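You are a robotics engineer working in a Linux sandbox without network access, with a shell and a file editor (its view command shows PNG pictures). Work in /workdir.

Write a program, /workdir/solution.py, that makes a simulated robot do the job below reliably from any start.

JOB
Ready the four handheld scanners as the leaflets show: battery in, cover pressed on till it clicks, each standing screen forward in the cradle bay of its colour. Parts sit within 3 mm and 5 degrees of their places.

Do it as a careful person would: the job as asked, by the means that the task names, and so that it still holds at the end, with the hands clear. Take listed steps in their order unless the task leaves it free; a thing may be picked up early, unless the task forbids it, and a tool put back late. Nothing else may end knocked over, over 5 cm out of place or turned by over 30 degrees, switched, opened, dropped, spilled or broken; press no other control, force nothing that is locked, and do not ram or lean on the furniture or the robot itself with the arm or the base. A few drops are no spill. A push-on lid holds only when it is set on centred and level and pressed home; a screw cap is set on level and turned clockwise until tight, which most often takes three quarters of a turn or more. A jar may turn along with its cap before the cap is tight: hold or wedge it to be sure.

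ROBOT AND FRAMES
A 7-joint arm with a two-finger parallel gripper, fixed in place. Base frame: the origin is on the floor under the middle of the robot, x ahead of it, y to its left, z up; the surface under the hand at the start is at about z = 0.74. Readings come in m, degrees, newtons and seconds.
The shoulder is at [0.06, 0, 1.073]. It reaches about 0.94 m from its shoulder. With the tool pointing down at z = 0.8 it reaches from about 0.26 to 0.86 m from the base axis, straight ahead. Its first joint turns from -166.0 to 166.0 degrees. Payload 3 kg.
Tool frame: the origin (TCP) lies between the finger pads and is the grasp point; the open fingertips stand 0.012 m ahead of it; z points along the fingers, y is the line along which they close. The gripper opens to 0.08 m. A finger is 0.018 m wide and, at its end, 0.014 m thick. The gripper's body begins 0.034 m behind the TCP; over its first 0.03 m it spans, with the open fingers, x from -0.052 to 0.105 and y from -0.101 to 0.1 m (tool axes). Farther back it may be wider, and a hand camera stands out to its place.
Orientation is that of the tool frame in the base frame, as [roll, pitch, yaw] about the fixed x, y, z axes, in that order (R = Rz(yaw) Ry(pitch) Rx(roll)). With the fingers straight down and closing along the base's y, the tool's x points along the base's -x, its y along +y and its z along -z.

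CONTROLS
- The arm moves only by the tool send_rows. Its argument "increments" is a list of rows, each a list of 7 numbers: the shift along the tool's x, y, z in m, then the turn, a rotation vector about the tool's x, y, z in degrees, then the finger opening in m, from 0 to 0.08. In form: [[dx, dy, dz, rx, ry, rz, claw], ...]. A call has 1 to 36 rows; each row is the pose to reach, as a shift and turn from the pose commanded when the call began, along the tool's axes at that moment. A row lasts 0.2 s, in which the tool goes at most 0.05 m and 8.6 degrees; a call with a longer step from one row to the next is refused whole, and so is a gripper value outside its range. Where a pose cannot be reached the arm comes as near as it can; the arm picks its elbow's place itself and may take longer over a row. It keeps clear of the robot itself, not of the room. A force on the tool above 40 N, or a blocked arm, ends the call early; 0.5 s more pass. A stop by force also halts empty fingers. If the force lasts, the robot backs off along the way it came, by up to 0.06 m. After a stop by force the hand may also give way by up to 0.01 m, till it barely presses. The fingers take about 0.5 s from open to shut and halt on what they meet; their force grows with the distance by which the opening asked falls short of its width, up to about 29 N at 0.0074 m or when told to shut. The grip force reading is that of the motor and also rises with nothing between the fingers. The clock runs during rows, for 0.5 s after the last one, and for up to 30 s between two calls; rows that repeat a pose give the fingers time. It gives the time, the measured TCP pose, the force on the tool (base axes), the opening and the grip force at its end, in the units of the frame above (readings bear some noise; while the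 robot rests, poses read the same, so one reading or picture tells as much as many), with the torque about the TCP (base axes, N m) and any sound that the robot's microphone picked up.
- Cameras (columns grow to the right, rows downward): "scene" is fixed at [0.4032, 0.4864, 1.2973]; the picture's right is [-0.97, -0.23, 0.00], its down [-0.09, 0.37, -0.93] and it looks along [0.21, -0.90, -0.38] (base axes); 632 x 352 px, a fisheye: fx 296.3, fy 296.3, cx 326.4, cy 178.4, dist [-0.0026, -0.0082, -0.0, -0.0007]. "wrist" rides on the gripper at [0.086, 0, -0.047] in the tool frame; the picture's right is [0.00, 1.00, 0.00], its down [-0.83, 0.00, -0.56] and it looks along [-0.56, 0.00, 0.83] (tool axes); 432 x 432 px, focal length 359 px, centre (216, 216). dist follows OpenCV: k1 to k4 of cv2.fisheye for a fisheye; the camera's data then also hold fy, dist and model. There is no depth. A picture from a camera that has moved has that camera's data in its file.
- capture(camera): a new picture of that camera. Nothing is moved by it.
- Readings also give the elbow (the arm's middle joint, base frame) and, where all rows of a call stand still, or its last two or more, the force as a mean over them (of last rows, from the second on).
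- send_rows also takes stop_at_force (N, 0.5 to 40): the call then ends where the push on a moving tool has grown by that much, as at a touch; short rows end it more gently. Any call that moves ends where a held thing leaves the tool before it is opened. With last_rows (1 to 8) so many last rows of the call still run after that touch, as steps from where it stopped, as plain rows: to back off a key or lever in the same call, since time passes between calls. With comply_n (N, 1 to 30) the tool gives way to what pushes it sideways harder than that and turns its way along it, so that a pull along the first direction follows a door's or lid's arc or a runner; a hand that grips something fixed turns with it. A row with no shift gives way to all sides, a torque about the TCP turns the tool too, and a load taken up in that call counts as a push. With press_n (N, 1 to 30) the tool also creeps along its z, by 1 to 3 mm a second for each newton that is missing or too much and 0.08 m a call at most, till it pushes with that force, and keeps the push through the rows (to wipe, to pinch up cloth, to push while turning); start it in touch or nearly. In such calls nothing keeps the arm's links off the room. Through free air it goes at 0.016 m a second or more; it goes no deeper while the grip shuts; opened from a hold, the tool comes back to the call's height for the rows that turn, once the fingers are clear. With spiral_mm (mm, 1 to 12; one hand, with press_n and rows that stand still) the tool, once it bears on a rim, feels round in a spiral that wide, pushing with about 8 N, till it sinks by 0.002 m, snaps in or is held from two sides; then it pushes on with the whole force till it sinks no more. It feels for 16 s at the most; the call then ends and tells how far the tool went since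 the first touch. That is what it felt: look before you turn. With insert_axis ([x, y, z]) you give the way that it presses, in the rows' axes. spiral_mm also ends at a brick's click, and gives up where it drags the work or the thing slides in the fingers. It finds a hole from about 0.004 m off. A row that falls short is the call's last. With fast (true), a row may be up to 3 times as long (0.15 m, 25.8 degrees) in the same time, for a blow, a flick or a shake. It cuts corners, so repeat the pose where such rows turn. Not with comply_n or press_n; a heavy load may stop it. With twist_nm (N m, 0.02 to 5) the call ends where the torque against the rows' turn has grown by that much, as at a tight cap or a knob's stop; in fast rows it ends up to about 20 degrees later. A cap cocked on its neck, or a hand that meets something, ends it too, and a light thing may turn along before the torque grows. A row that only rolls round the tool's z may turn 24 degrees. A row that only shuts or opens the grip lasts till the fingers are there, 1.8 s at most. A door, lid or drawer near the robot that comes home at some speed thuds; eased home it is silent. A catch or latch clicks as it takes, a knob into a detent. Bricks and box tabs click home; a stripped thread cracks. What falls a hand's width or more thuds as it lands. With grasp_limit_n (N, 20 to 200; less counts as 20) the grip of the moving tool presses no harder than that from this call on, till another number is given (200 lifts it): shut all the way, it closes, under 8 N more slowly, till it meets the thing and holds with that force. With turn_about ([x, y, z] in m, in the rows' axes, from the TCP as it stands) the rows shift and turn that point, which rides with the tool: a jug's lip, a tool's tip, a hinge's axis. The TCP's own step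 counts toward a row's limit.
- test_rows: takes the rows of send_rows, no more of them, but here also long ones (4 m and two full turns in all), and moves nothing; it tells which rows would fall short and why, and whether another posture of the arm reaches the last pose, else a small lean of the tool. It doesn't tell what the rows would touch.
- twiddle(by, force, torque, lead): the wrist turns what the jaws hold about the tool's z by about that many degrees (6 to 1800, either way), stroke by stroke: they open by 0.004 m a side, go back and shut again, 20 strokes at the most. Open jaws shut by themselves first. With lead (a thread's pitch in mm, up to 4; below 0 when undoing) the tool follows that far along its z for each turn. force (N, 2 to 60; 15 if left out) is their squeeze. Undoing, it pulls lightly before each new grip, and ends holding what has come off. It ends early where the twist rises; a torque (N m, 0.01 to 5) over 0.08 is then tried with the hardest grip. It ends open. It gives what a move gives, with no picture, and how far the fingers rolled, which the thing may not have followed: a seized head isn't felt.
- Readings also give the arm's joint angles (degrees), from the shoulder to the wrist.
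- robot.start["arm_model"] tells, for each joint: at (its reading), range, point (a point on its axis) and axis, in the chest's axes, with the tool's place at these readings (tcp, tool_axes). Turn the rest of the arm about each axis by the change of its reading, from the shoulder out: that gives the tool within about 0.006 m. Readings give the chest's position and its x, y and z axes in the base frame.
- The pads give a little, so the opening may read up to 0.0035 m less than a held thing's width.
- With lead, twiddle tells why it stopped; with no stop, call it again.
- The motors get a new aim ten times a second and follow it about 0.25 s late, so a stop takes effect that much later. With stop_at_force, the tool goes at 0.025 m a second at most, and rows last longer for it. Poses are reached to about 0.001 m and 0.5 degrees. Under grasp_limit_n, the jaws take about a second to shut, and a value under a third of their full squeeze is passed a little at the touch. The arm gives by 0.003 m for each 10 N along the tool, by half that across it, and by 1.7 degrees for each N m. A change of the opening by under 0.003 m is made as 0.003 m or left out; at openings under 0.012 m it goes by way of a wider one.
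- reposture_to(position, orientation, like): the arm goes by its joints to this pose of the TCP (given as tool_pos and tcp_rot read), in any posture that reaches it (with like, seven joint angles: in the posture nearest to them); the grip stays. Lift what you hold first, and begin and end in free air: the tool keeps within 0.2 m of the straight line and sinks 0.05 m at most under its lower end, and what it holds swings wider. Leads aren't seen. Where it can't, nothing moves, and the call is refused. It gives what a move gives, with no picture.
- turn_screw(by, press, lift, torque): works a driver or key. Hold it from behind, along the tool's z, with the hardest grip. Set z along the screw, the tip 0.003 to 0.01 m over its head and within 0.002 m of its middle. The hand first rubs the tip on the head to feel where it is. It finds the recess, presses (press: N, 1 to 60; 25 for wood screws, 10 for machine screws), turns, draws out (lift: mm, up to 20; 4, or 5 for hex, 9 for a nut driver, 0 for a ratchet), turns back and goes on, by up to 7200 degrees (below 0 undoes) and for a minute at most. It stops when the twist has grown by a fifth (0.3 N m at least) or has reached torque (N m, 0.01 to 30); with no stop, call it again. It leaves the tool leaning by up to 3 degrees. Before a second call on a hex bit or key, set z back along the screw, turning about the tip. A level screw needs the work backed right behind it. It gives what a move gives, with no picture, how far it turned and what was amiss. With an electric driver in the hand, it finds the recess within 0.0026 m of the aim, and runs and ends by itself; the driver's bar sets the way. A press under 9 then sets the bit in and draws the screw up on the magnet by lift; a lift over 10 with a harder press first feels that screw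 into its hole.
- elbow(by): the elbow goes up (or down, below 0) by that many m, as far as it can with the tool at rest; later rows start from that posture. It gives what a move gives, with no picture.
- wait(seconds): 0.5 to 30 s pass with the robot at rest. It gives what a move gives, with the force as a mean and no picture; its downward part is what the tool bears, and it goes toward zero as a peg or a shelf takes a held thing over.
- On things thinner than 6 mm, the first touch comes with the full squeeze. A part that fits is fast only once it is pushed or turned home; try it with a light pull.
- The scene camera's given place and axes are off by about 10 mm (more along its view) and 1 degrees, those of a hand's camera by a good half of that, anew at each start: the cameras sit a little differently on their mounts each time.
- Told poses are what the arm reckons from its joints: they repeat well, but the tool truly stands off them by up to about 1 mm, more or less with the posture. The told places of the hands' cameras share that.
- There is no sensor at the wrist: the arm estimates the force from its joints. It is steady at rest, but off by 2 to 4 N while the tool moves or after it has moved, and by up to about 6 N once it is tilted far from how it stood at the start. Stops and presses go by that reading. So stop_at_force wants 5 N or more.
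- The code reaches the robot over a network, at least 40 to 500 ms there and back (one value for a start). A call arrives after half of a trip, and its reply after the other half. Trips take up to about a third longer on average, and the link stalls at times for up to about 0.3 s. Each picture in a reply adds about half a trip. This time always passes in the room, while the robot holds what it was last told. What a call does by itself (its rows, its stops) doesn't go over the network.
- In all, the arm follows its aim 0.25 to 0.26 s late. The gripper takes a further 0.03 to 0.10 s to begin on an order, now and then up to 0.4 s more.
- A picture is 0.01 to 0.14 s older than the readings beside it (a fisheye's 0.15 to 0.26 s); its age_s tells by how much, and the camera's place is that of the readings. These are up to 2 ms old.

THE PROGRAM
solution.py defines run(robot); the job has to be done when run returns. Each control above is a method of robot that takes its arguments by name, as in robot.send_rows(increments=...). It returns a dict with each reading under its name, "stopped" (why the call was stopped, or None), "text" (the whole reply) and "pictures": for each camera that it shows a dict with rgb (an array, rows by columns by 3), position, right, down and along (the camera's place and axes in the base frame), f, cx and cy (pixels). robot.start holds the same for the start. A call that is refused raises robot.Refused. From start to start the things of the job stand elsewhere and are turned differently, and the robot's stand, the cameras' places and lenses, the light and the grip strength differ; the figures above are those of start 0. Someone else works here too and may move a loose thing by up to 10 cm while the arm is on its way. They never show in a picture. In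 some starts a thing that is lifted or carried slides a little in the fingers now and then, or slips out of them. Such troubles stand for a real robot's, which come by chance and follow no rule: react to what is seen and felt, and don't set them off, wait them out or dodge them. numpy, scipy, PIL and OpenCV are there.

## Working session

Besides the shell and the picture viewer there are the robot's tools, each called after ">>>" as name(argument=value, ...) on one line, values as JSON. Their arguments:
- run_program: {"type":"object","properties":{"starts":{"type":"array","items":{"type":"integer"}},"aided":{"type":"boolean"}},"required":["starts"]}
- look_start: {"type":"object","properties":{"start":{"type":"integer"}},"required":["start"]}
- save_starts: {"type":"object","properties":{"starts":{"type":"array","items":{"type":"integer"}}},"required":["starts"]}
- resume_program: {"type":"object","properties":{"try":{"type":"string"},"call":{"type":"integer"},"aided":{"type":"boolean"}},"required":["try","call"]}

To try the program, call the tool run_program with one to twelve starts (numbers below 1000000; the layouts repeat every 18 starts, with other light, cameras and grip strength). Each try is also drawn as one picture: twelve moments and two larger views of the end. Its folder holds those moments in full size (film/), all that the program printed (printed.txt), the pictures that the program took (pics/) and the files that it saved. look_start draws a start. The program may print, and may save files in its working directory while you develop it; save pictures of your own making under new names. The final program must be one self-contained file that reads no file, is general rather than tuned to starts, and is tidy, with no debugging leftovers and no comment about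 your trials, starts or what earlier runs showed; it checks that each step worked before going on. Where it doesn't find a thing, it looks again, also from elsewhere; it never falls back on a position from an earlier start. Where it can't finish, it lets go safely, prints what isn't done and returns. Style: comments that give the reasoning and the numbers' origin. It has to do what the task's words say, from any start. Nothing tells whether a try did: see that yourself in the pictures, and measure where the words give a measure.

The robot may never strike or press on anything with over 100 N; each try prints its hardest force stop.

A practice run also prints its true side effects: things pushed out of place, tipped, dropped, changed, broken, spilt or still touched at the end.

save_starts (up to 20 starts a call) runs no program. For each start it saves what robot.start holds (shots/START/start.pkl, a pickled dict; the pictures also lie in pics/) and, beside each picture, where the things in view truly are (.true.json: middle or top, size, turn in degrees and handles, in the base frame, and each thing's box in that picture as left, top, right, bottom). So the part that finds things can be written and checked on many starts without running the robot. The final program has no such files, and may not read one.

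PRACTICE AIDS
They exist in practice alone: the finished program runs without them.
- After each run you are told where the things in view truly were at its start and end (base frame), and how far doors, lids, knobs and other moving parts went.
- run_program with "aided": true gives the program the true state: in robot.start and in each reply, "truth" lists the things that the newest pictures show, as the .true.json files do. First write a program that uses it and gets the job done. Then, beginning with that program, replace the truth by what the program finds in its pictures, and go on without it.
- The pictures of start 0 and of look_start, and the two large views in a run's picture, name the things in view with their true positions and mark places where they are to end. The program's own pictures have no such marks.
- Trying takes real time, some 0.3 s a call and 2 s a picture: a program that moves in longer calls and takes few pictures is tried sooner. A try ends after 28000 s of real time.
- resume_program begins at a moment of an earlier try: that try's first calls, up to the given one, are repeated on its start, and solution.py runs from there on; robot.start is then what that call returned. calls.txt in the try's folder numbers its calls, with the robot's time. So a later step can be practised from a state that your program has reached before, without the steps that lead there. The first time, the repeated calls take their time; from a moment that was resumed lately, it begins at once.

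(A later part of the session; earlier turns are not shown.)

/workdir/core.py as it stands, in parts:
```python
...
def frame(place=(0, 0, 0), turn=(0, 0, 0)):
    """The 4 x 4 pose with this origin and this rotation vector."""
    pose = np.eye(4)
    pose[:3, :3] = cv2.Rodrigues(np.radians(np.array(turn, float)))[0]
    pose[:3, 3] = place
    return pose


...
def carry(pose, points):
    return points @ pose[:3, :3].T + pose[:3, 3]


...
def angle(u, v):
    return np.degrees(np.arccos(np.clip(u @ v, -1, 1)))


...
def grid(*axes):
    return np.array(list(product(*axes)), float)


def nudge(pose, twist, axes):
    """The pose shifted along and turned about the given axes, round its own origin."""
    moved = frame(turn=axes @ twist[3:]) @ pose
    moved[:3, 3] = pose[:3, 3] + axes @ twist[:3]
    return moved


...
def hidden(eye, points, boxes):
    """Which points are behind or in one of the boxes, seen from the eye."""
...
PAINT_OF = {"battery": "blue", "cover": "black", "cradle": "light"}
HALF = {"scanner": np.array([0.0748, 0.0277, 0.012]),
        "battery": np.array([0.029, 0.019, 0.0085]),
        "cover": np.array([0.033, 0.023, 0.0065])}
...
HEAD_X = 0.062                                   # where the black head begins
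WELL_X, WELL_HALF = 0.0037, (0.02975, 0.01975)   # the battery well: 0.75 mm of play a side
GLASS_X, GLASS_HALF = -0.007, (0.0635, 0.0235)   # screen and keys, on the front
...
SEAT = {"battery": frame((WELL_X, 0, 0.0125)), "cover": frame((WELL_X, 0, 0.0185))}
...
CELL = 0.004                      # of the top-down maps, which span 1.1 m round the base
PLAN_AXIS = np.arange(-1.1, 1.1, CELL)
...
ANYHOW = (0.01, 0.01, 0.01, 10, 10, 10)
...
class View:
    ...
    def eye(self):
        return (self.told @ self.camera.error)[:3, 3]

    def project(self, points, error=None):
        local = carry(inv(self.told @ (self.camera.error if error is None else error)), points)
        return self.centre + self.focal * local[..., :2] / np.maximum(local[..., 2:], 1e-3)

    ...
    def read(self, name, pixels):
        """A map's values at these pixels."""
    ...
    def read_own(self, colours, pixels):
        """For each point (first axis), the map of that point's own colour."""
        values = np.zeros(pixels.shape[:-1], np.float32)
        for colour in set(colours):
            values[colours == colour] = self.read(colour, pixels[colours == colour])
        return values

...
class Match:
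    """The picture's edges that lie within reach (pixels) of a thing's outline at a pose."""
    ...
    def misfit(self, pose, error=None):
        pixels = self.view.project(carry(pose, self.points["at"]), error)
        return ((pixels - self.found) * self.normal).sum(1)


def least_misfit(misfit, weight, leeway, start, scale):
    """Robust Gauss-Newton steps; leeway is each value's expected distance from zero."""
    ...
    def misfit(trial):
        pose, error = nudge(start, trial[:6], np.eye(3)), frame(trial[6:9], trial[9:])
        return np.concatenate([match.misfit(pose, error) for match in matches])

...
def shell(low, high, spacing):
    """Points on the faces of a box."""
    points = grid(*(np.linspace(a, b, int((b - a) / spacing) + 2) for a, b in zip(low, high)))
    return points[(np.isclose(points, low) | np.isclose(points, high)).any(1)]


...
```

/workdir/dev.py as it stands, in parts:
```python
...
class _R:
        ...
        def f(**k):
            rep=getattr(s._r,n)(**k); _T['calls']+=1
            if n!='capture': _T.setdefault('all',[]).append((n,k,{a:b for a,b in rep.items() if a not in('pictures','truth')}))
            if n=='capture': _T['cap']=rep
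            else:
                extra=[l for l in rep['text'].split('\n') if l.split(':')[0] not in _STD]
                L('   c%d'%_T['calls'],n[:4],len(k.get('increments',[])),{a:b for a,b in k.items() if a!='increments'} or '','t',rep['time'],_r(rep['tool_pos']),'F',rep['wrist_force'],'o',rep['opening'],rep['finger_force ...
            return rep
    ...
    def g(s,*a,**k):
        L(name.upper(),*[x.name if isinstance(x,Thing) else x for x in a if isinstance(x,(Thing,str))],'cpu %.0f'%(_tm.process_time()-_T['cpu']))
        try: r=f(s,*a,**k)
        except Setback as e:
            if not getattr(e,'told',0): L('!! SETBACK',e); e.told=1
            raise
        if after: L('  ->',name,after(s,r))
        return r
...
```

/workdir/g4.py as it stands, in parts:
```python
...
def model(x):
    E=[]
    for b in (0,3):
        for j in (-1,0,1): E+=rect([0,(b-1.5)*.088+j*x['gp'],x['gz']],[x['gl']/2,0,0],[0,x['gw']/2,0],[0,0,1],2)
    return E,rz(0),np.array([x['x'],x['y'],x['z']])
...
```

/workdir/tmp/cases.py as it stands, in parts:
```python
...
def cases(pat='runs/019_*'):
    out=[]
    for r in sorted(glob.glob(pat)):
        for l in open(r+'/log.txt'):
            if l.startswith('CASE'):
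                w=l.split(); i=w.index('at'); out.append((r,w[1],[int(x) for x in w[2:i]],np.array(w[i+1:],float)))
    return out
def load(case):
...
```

View /workdir/tmp/a.png

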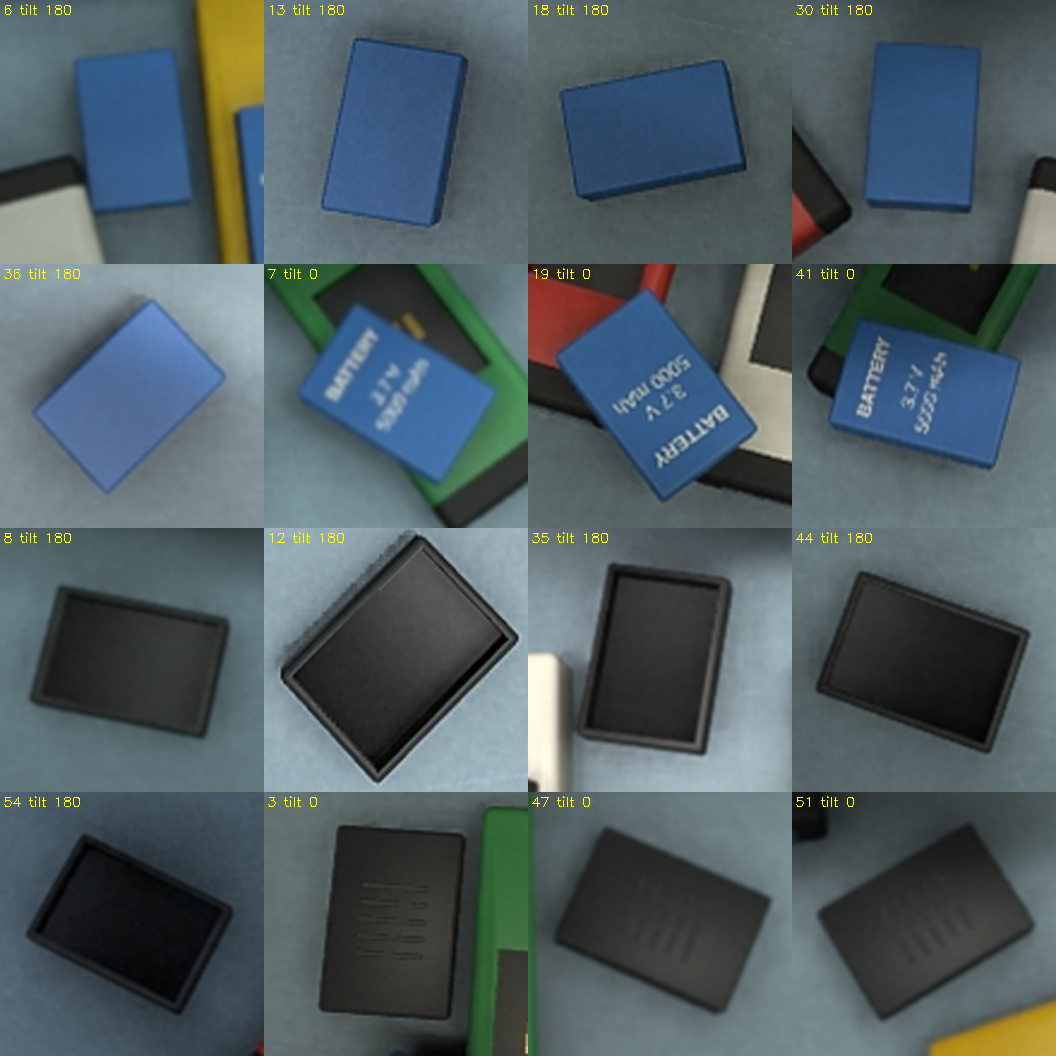

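```bash
cd /workdir; cat > tmp/hunt.py <<'E'
__name__='x'; exec(open('/workdir/tmp/cases.py').read())
from scipy.ndimage import gaussian_filter, maximum_filter
def seeds(b,model,views,point):
    step=0.006; scanner=model.kind=='scanner'
    axes=[np.arange(-0.18,0.181,step)+point[0],np.arange(-0.18,0.181,step)+point[1],b.camera.table+np.arange(0.003,0.16 if scanner else 0.06,step)]
    points=np.stack(np.meshgrid(*axes,indexing='ij'),-1); shape=points.shape[:3]; points=points.reshape(-1,3)
    boxes=b.boxes(grow=0.002); votes=[]
    for v in views:
        px=v.project(points); own=np.clip(v.read(model.colour,px),0,1)
        shows=v.shows(points,boxes)
        if scanner:
            behind=hidden(v.eye,points+2*(points-v.eye),boxes); other=1-v.read('table',px)
            own=np.where(behind,np.maximum(own,0.3),other)
        votes.append(np.where(shows,own,np.nan))
    votes=np.array(votes); ok=(~np.isnan(votes)).sum(0)>=2
    E=np.where(ok,np.nan_to_num(votes,nan=1).min(0),0).reshape(shape)
    S=gaussian_filter(E,model.half[0]/3/step,mode='constant')
    pk=(S==maximum_filter(S,5))&(S>0.05)
    order=np.argsort(-S[pk])
    return points.reshape(*shape,3)[pk][order],S[pk][order]
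if len(sys.argv)>1 and sys.argv[1]=='seeds':
    for i,c in enumerate(cases()):
        views,b,m,ts=load(c)
        if not ts: continue
        t0=time.time(); p,s=seeds(b,m,views,c[3]); d=np.linalg.norm(p-ts[0]['centre'],axis=1)
        k=d.argmin() if len(d) else -1
        print(i,m.kind[:3],len(views),'n',len(p),'rank',k,(np.round((p[k]-ts[0]['centre'])*1000).astype(int).tolist(),round(s[k],2)) if len(d) else '', end=' | ' if i%2==0 else '\n')
E
python3 tmp/hunt.py seeds | sed 's/np.float[0-9]*//g'
```

```text
0 cov 4 n 10 rank 0 ([13, 6, -2], (0.75)) | 1 bat 4 n 1 rank 0 ([-17, 5, 8], (0.54))
2 bat 4 n 1 rank 0 ([0, -18, -3], (0.53)) | 3 cov 4 n 16 rank 0 ([10, -2, 16], (0.8))
4 cov 4 n 7 rank 0 ([-3, 5, -1], (0.86)) | 5 sca 4 n 6 rank 2 ([7, 6, 12], (0.31))
6 bat 4 n 2 rank 0 ([0, 3, 8], (0.61)) | 7 bat 4 n 3 rank 1 ([-14, -11, 8], (0.5))
8 cov 4 n 5 rank 0 ([-3, -5, 16], (0.79)) | 9 cov 4 n 7 rank 0 ([3, 5, 4], (0.77))
10 sca 4 n 7 rank 0 ([0, 5, 37], (0.23)) | 11 sca 4 n 8 rank 2 ([3, -3, 16], (0.5))
12 cov 4 n 9 rank 0 ([4, 5, 16], (0.76)) | 13 bat 4 n 1 rank 0 ([9, 4, 8], (0.55))
14 cov 4 n 10 rank 0 ([7, 6, -1], (0.85)) | 15 sca 4 n 5 rank 1 ([28, 3, 0], (0.49))
16 sca 4 n 6 rank 2 ([3, -8, 43], (0.16)) | 17 cov 4 n 9 rank 0 ([-1, 2, -3], (0.84))
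18 bat 4 n 1 rank 0 ([-4, 6, 8], (0.62)) | 19 bat 4 n 2 rank 0 ([6, 13, 8], (0.54))
20 cov 4 n 12 rank 0 ([-2, -3, 7], (0.87)) | 21 cov 4 n 12 rank 1 ([0, 6, 10], (0.82))
22 sca 4 n 4 rank 0 ([2, 18, 9], (0.63)) | 23 sca 4 n 6 rank 2 ([17, -13, 16], (0.58))
24 bat 4 n 1 rank 0 ([-9, -6, 3], (0.6)) | 25 cov 4 n 7 rank 1 ([3, 8, 4], (0.82))
26 cov 4 n 14 rank 0 ([12, 1, -2], (0.84)) | 27 sca 4 n 5 rank 1 ([82, -63, -12], (0.85))
29 cov 4 n 9 rank 0 ([7, 7, -1], (0.81))
30 bat 4 n 1 rank 0 ([-12, -1, 8], (0.39)) | 31 bat 4 n 3 rank 1 ([13, -15, 6], (0.51))
32 cov 4 n 6 rank 0 ([8, 1, 10], (0.82)) | 33 cov 4 n 10 rank 0 ([-1, 6, 10], (0.8))
34 sca 4 n 4 rank 0 ([-3, 3, 31], (0.29)) | 35 cov 4 n 10 rank 0 ([-9, -7, 16], (0.83))
36 bat 4 n 1 rank 0 ([8, 11, 8], (0.33)) | 37 bat 4 n 2 rank 1 ([-2, -5, 14], (0.22))
38 cov 4 n 15 rank 1 ([-3, 3, 11], (0.78)) | 39 cov 4 n 4 rank 0 ([-5, 5, -1], (0.58))
40 sca 4 n 8 rank 3 ([-20, -16, -8], (0.21)) | 41 bat 4 n 2 rank 0 ([6, -16, 3], (0.53))
42 bat 4 n 1 rank 0 ([5, 5, 7], (0.39)) | 43 cov 4 n 2 rank 0 ([1, 5, 11], (0.73))
44 cov 4 n 12 rank 0 ([-1, 4, 17], (0.82)) | 45 sca 4 n 5 rank 3 ([7, 11, -28], (0.18))
46 sca 4 n 5 rank 0 ([2, 3, 26], (0.23)) | 47 cov 4 n 8 rank 0 ([3, 6, 15], (0.81))
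48 bat 4 n 1 rank 0 ([15, 6, 7], (0.54)) | 49 bat 4 n 1 rank 0 ([14, -5, 7], (0.26))
50 cov 4 n 5 rank 0 ([5, 4, 1], (0.86)) | 51 cov 4 n 6 rank 0 ([0, 1, 15], (0.82))
52 sca 4 n 4 rank 0 ([6, 0, 18], (0.27)) | 53 sca 4 n 6 rank 2 ([9, -3, 15], (0.49))
54 cov 4 n 9 rank 0 ([3, -5, 15], (0.86)) | 55 bat 4 n 2 rank 0 ([-2, 2, 7], (0.57))
56 bat 4 n 2 rank 1 ([-2, 0, 7], (0.49)) | 57 cov 4 n 14 rank 0 ([-1, -1, 9], (0.83))
58 cov 4 n 12 rank 0 ([2, -1, 3], (0.91)) | 59 sca 4 n 4 rank 1 ([3, 6, 18], (0.18))
60 cov 4 n 9 rank 0 ([0, 12, 1], (0.74)) | 61 bat 4 n 1 rank 0 ([17, -6, 8], (0.51))
62 cov 4 n 11 rank 0 ([1, -2, 10], (0.8)) | 63 cov 4 n 10 rank 0 ([11, 1, 4], (0.81))
64 sca 4 n 6 rank 0 ([54, 95, 19], (0.9)) | 65 cov 4 n 7 rank 0 ([3, 3, 4], (0.84))
66 bat 4 n 1 rank 0 ([6, -6, 8], (0.12)) | 67 bat 4 n 2 rank 0 ([-13, -11, 8], (0.48))
68 cov 4 n 3 rank 1 ([-5, -1, 4], (0.82)) | 69 cov 4 n 4 rank 0 ([-7, 6, 10], (0.77))
70 sca 4 n 5 rank 1 ([0, 6, 37], (0.17)) | 71 sca 4 n 9 rank 0 ([3, 32, 14], (0.42))
```

```bash
cd /workdir; cat > tmp/hunt.py <<'E'
__name__='x'; exec(open('/workdir/tmp/cases.py').read())
def skin(thing):
    """Points spread over the faces: places, normals and colours."""
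    half=thing.half; at=[]; normal=[]
    for axis,side in product(range(3),(-1,1)):
        axes=[np.linspace(0.003-h,h-0.003,int(h/(0.009 if thing.kind=='scanner' else 0.007))+1) if i!=axis else [side*h] for i,h in enumerate(half)]
        p=grid(*axes); at.append(p); normal.append(np.tile(side*np.eye(3)[axis],(len(p),1)))
    at,normal=np.concatenate(at),np.concatenate(normal); colours=np.full(len(at),thing.colour,'U6')
    if thing.kind=='scanner':
        colours[(at[:,0]>HEAD_X)|(normal[:,2]<0)&(at[:,0]<GLASS_X+GLASS_HALF[0])&(np.abs(at[:,1])<GLASS_HALF[1])]='black'
        top=thing.fitted[-1] if thing.fitted else None
        over=(normal[:,2]>0)&(np.abs(at[:,:2]-[WELL_X,0])<HALF[top or 'battery'][:2]).all(1)
        colours[over]=PAINT_OF.get(top,'black')
        if top: at[over,2]=SEAT[top][2,3]+HALF[top][2]
    return at,normal,colours
def heights(b):
    floor=np.full((len(PLAN_AXIS),)*2,b.camera.table,np.float32)
    for pose,half in b.boxes(grow=-0.002):
        p=carry(pose,shell(-half,half,0.003)); c=np.round((p[:,:2]-PLAN_AXIS[0])/CELL).astype(int)
        np.maximum.at(floor,tuple(c.T),p[:,2])
    return floor
def candidates(b,model,views,point,rng):
    at,normal,colours=skin(model); floor=heights(b); at=at.astype(np.float32); normal=normal.astype(np.float32)
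    def score(turns,places):
        R=turns.as_matrix().astype(np.float32); pts=(R@at.T).transpose(0,2,1)+places[:,None].astype(np.float32)
        c=np.clip(np.round((pts[...,:2]-PLAN_AXIS[0])/CELL).astype(int),0,len(PLAN_AXIS)-1)
        rise=(floor[c[...,0],c[...,1]]-pts[...,2]).max(1); places[:,2]+=rise; pts[...,2]+=rise[:,None]
        tot=0; wsum=0
        for v in views:
            look=np.einsum('nji,nj->ni',R,v.eye-places); w=np.maximum(look@normal.T,0)
            px=v.project(pts); inside=((px>0)&(px<431)).all(2); w=w*inside
            val=np.clip(v.read_own(colours,px.transpose(1,0,2)).T,0,0.8)
            tot=tot+(w*val).sum(1)/(np.maximum(look@normal.T,0).sum(1))
        return tot/len(views)
    n=12000; turns=Rotation.random(n,rng); places=point+rng.uniform(-0.18,0.18,(n,3))
    for k in (1,1,.7,.7,.5,.5,.35,.25,.15,.1):
        s=score(turns,places); R=turns.as_matrix()
        key=np.c_[np.round(places[:,:2]/0.05),np.round(0.7*np.abs(R[:,2,2])*1.4)]
        if model.kind=='scanner': key=np.c_[np.round(places[:,:2]/0.06),np.round(0.8*R[:,:,0]),np.round(0.8*R[:,2,2])]
        order=np.argsort(-s); best=order[np.sort(np.unique(key[order],axis=0,return_index=True)[1])][:40]
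        out=[(s[i],frame(places[i],turns[i].as_rotvec(degrees=True))) for i in best]
        idx=np.repeat(best,60); jit=rng.normal(size=(len(idx),6))*k*rng.random((len(idx),1)); jit[::60]=0
        turns=Rotation.from_rotvec(jit[:,3:]*30,degrees=True)*turns[idx]; places=places[idx]+jit[:,:3]*0.018
    return out
def joint(views,thing,start,boxes,leeway=ANYHOW):
    twist=np.zeros(6); I=np.eye(3)
    for reach in (7,4,2.5,2.5):
        ms=[Match(v,thing,nudge(start,twist,I),reach,boxes) for v in views]
        twist=least_misfit(lambda t:np.concatenate([m.misfit(nudge(start,t,I)) for m in ms]),np.concatenate([m.weight for m in ms]),leeway,twist,reach/4)
    pose=nudge(start,twist,I); ms=[Match(v,thing,pose,2.5,boxes) for v in views]
    return pose,ms
def merit(ms): return sum(m.quality*m.seen for m in ms)/max(sum(m.seen for m in ms),1.5)
if len(sys.argv)>1:
    cs=cases(); sel=[int(a) for a in sys.argv[2:]] or [i for i,c in enumerate(cs) if sys.argv[1] in c[1]]
    for i in sel:
        views,b,m,ts=load(cs[i])
        if not ts: continue
        t0=time.time(); cand=candidates(b,m,views,cs[i][3],np.random.default_rng(0)); t1=time.time()
        def near(p): return min(ts,key=lambda t:np.linalg.norm(p[:3,3]-t['centre']))
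        def err(p):
            t=near(p); a=angle(p[:3,2],Z); dt=a-t['tilt']
            if m.kind!='scanner': dt=min(dt,180-a-t['tilt'],key=abs)
            return '%4.1f mm %4.0f deg'%(np.linalg.norm(p[:3,3]-t['centre'])*1000,dt)
        fits=[]
        for k,(s,p) in enumerate(cand[:16]):
            q,ms=joint(views,m,p,b.boxes(grow=-0.001)); fits.append((merit(ms),k,s,q,p))
        fits.sort(key=lambda f:-f[0]); f=fits[0]
        wrong=[g[0] for g in fits if np.linalg.norm(g[3][:3,3]-near(g[3])['centre'])>0.008]
        print('%2d %s tilt %3d'%(i,m.name[:7],near(f[3])['tilt']),'merit %.2f rank %2d s %.2f'%f[:3],err(f[4]),'->',err(f[3]),'best wrong %.2f'%max(wrong,default=0),'%.0f+%.0fs'%(t1-t0,time.time()-t1),flush=True)
E
(OMP_NUM_THREADS=1 python3 tmp/hunt.py scanner > tmp/o1.txt 2>&1 &) ; OMP_NUM_THREADS=1 timeout 560 python3 tmp/hunt.py cover > tmp/o2.txt 2>&1; cat tmp/o2.txt tmp/o1.txt
```

```text
 0 cover tilt  37 merit 0.78 rank  7 s 0.77  9.8 mm   26 deg ->  1.5 mm    2 deg best wrong 0.32 1+1s
 3 cover tilt   0 merit 0.37 rank  1 s 0.80 137.7 mm   12 deg -> 139.7 mm   26 deg best wrong 0.37 1+1s
 4 cover tilt  25 merit 0.96 rank  0 s 0.75  0.9 mm    4 deg ->  0.5 mm   -1 deg best wrong 0.27 1+1s
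 8 cover tilt 180 merit 1.00 rank  0 s 0.77  1.9 mm   -0 deg ->  1.3 mm   -1 deg best wrong 0.30 1+1s
 9 cover tilt  34 merit 0.41 rank 13 s 0.60 16.7 mm   22 deg ->  5.7 mm    3 deg best wrong 0.35 1+1s
12 cover tilt 180 merit 1.00 rank  9 s 0.60 102.8 mm  -36 deg -> 104.7 mm   -1 deg best wrong 1.00 1+1s
14 cover tilt  25 merit 0.26 rank  1 s 0.76 12.2 mm   35 deg -> 12.2 mm   28 deg best wrong 0.26 1+1s
17 cover tilt  29 merit 0.29 rank  8 s 0.71 133.0 mm   33 deg -> 132.6 mm   42 deg best wrong 0.29 1+1s
20 cover tilt 156 merit 0.47 rank 15 s 0.71 12.9 mm  -17 deg ->  5.0 mm    5 deg best wrong 0.28 1+1s
21 cover tilt   0 merit 0.92 rank 15 s 0.78  1.6 mm    2 deg ->  1.8 mm    1 deg best wrong 0.36 1+1s
25 cover tilt  33 merit 0.92 rank 12 s 0.75  5.8 mm   10 deg ->  1.3 mm   -1 deg best wrong 0.15 1+1s
26 cover tilt   0 merit 0.35 rank  9 s 0.80 134.2 mm   58 deg -> 131.3 mm   54 deg best wrong 0.35 1+1s
29 cover tilt  14 merit 0.51 rank 14 s 0.60 159.1 mm   46 deg -> 172.8 mm   41 deg best wrong 0.51 1+1s
32 cover tilt   0 merit 0.78 rank  1 s 0.75  7.3 mm   34 deg ->  1.8 mm    0 deg best wrong 0.32 1+1s
33 cover tilt   0 merit 0.26 rank  7 s 0.80 136.3 mm   53 deg -> 133.8 mm   48 deg best wrong 0.26 1+1s
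35 cover tilt 180 merit 0.31 rank 15 s 0.76 18.1 mm  -56 deg -> 17.0 mm  -47 deg best wrong 0.31 1+1s
38 cover tilt  26 merit 0.41 rank  9 s 0.77 11.3 mm   25 deg -> 11.3 mm   15 deg best wrong 0.41 1+1s
39 cover tilt  90 merit 1.00 rank  1 s 0.76  3.6 mm    6 deg ->  1.7 mm    0 deg best wrong 0.33 1+1s
43 cover tilt   0 merit 0.85 rank  0 s 0.77  2.8 mm    2 deg ->  3.0 mm    1 deg best wrong 0.29 1+1s
44 cover tilt 180 merit 0.39 rank 13 s 0.72 26.2 mm  -59 deg -> 28.8 mm  -58 deg best wrong 0.39 1+1s
47 cover tilt   0 merit 0.99 rank  7 s 0.72 11.5 mm   35 deg ->  1.7 mm    2 deg best wrong 0.36 1+1s
50 cover tilt  22 merit 0.89 rank  1 s 0.73 11.2 mm   33 deg ->  1.9 mm    1 deg best wrong 0.26 1+1s
51 cover tilt   0 merit 1.00 rank  1 s 0.73 12.1 mm   37 deg ->  1.7 mm    1 deg best wrong 0.32 1+1s
54 cover tilt 180 merit 1.00 rank  1 s 0.78  4.2 mm   -7 deg ->  1.9 mm   -0 deg best wrong 0.31 1+1s
57 cover tilt   0 merit 0.80 rank 11 s 0.80  1.5 mm    6 deg ->  1.7 mm    0 deg best wrong 0.33 1+1s
58 cover tilt 146 merit 0.32 rank 14 s 0.78 97.1 mm    1 deg -> 96.3 mm   10 deg best wrong 0.32 1+1s
60 cover tilt   0 merit 0.95 rank  1 s 0.77  0.6 mm   15 deg ->  2.2 mm    1 deg best wrong 0.26 1+1s
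62 cover tilt 180 merit 0.41 rank 12 s 0.80 140.4 mm   -4 deg -> 142.2 mm  -18 deg best wrong 0.41 1+1s
63 cover tilt   0 merit 0.86 rank  0 s 0.79  4.9 mm   33 deg ->  1.6 mm    0 deg best wrong 0.33 1+1s
65 cover tilt  33 merit 0.40 rank  9 s 0.63 170.1 mm   25 deg -> 175.0 mm   24 deg best wrong 0.40 1+1s
68 cover tilt  22 merit 0.94 rank  1 s 0.76  3.1 mm    7 deg ->  1.8 mm    0 deg best wrong 0.24 1+1s
69 cover tilt   0 merit 0.61 rank  2 s 0.72 11.7 mm   55 deg ->  4.2 mm   17 deg best wrong 0.32 1+1s
 5 white s tilt  90 merit 0.13 rank 10 s 0.62 233.2 mm   39 deg -> 235.9 mm   43 deg best wrong 0.13 1+1s
10 red sca tilt  90 merit 0.73 rank  0 s 0.56  2.5 mm    1 deg ->  0.5 mm    0 deg best wrong 0.12 1+1s
11 yellow  tilt 180 merit 0.16 rank  4 s 0.45 287.5 mm  -67 deg -> 286.2 mm  -65 deg best wrong 0.16 1+1s
15 yellow  tilt  13 merit 0.94 rank  0 s 0.69  4.8 mm    2 deg ->  2.6 mm    0 deg best wrong 0.28 1+1s
16 green s tilt  90 merit 0.41 rank  1 s 0.40 12.4 mm  -10 deg ->  2.5 mm   -2 deg best wrong 0.22 1+1s
22 yellow  tilt  10 merit 0.90 rank  0 s 0.65  6.9 mm    3 deg ->  1.0 mm   -0 deg best wrong 0.20 1+1s
23 green s tilt   0 merit 0.79 rank  7 s 0.47  4.4 mm    4 deg ->  1.6 mm    1 deg best wrong 0.29 1+1s
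27 red sca tilt 170 merit 0.84 rank  0 s 0.70  0.8 mm    0 deg ->  1.1 mm    0 deg best wrong 0.61 1+1s
34 red sca tilt  90 merit 0.82 rank  0 s 0.59  3.9 mm   -1 deg ->  1.6 mm    0 deg best wrong 0.13 1+1s
40 white s tilt 148 merit 0.11 rank  7 s 0.64 151.7 mm  -18 deg -> 149.4 mm  -16 deg best wrong 0.11 1+1s
45 red sca tilt  90 merit 0.12 rank  1 s 0.44 79.5 mm   41 deg -> 82.8 mm   41 deg best wrong 0.12 1+1s
46 yellow  tilt  90 merit 0.17 rank  8 s 0.42 156.3 mm   41 deg -> 156.9 mm   37 deg best wrong 0.17 1+1s
52 white s tilt  90 merit 0.18 rank  2 s 0.50 163.1 mm   58 deg -> 170.1 mm   46 deg best wrong 0.18 1+1s
53 green s tilt   0 merit 0.19 rank  3 s 0.48 19.2 mm  121 deg -> 20.9 mm  122 deg best wrong 0.19 1+1s
59 red sca tilt  90 merit 0.59 rank  0 s 0.49  6.7 mm   -1 deg ->  0.8 mm   -0 deg best wrong 0.12 1+1s
64 white s tilt 160 merit 0.14 rank 15 s 0.65 69.2 mm -109 deg -> 70.9 mm -107 deg best wrong 0.14 1+1s
70 yellow  tilt  90 merit 0.59 rank  0 s 0.55  1.9 mm    0 deg ->  1.4 mm    0 deg best wrong 0.14 1+1s
71 white s tilt 162 merit 0.25 rank  3 s 0.57 71.5 mm  -53 deg -> 73.3 mm  -52 deg best wrong 0.25 1+1s
```

```bash
cd /workdir; ls; ls src tmp runs | head -120; wc -l src/*.py; cat mk.sh
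```

```text
__pycache__
col.py
core.py
dev.py
e1.py
e2.py
e3.py
e4.py
e5.py
e6.py
e7.py
e8.py
ed.py
g1.py
g2.py
g3.py
g4.py
geo.py
hang.py
held.py
inj.py
lib0.py
mk.sh
off.py
pics
plot.py
runs
seg.py
sheet.py
shots
solution.py
src
st1.py
start0
t1.py
t2.py
t3.py
t4.py
t5.py
t6.py
t7.py
t8.py
t9.py
tmp
view.py
why.py
x1.py
runs:
002_start1
003_start0
004_start0
005_start0
006_start0
007_start0
008_start18
008_start19
008_start20
008_start21
008_start22
008_start23
008_start24
008_start25
008_start26
009_start27
009_start28
009_start29
009_start30
009_start31
009_start32
009_start33
009_start34
009_start35
010_start0
011_start0
012_start0
013_start0
014_start1
014_start2
014_start3
014_start4
015_start2
015_start3
015_start4
015_start5
015_start6
015_start7
016_start10
016_start11
016_start12
016_start13
016_start14
016_start15
016_start16
016_start17
016_start20
016_start23
016_start8
016_start9
017_start0
017_start14
017_start15
017_start16
017_start2
017_start20
017_start23
017_start5
017_start7
017_start8
018_start1
018_start10
018_start11
018_start12
018_start13
018_start17
018_start3
018_start4
018_start6
018_start9
019_start0
019_start1
019_start10
019_start12
019_start13
019_start15
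019_start16
019_start2
019_start3
019_start6
019_start8
019_start9

src:
p1_head.py
p2_things.py
p3_see.py
p4_find.py
p5_arm.py
p6_bench.py
p7_plan.py
p8_job.py

tmp:
a.png
b.png
bench0.pkl
bench1.pkl
bench10.pkl
bench11.pkl
bench12.pkl
bench13.pkl
bench14.pkl
bench15.pkl
bench16.pkl
bench17.pkl
bench2.pkl
bench3.pkl
bench4.pkl
bench5.pkl
bench6.pkl
bench7.pkl
bench8.pkl
bench9.pkl
c.png
cases.py
cc10.png
cc5.png
cc7.png
   92 src/p1_head.py
  129 src/p2_things.py
  258 src/p3_see.py
  124 src/p4_find.py
  184 src/p5_arm.py
  195 src/p6_bench.py
  198 src/p7_plan.py
  572 src/p8_job.py
 1752 total
cd /workdir; cat src/p[0-9]*.py > core.py
if [ "$1" = final ]; then cp core.py solution.py; else cat core.py dev.py $1 > solution.py; fi
python3 -m py_compile solution.py; wc -l solution.py
```

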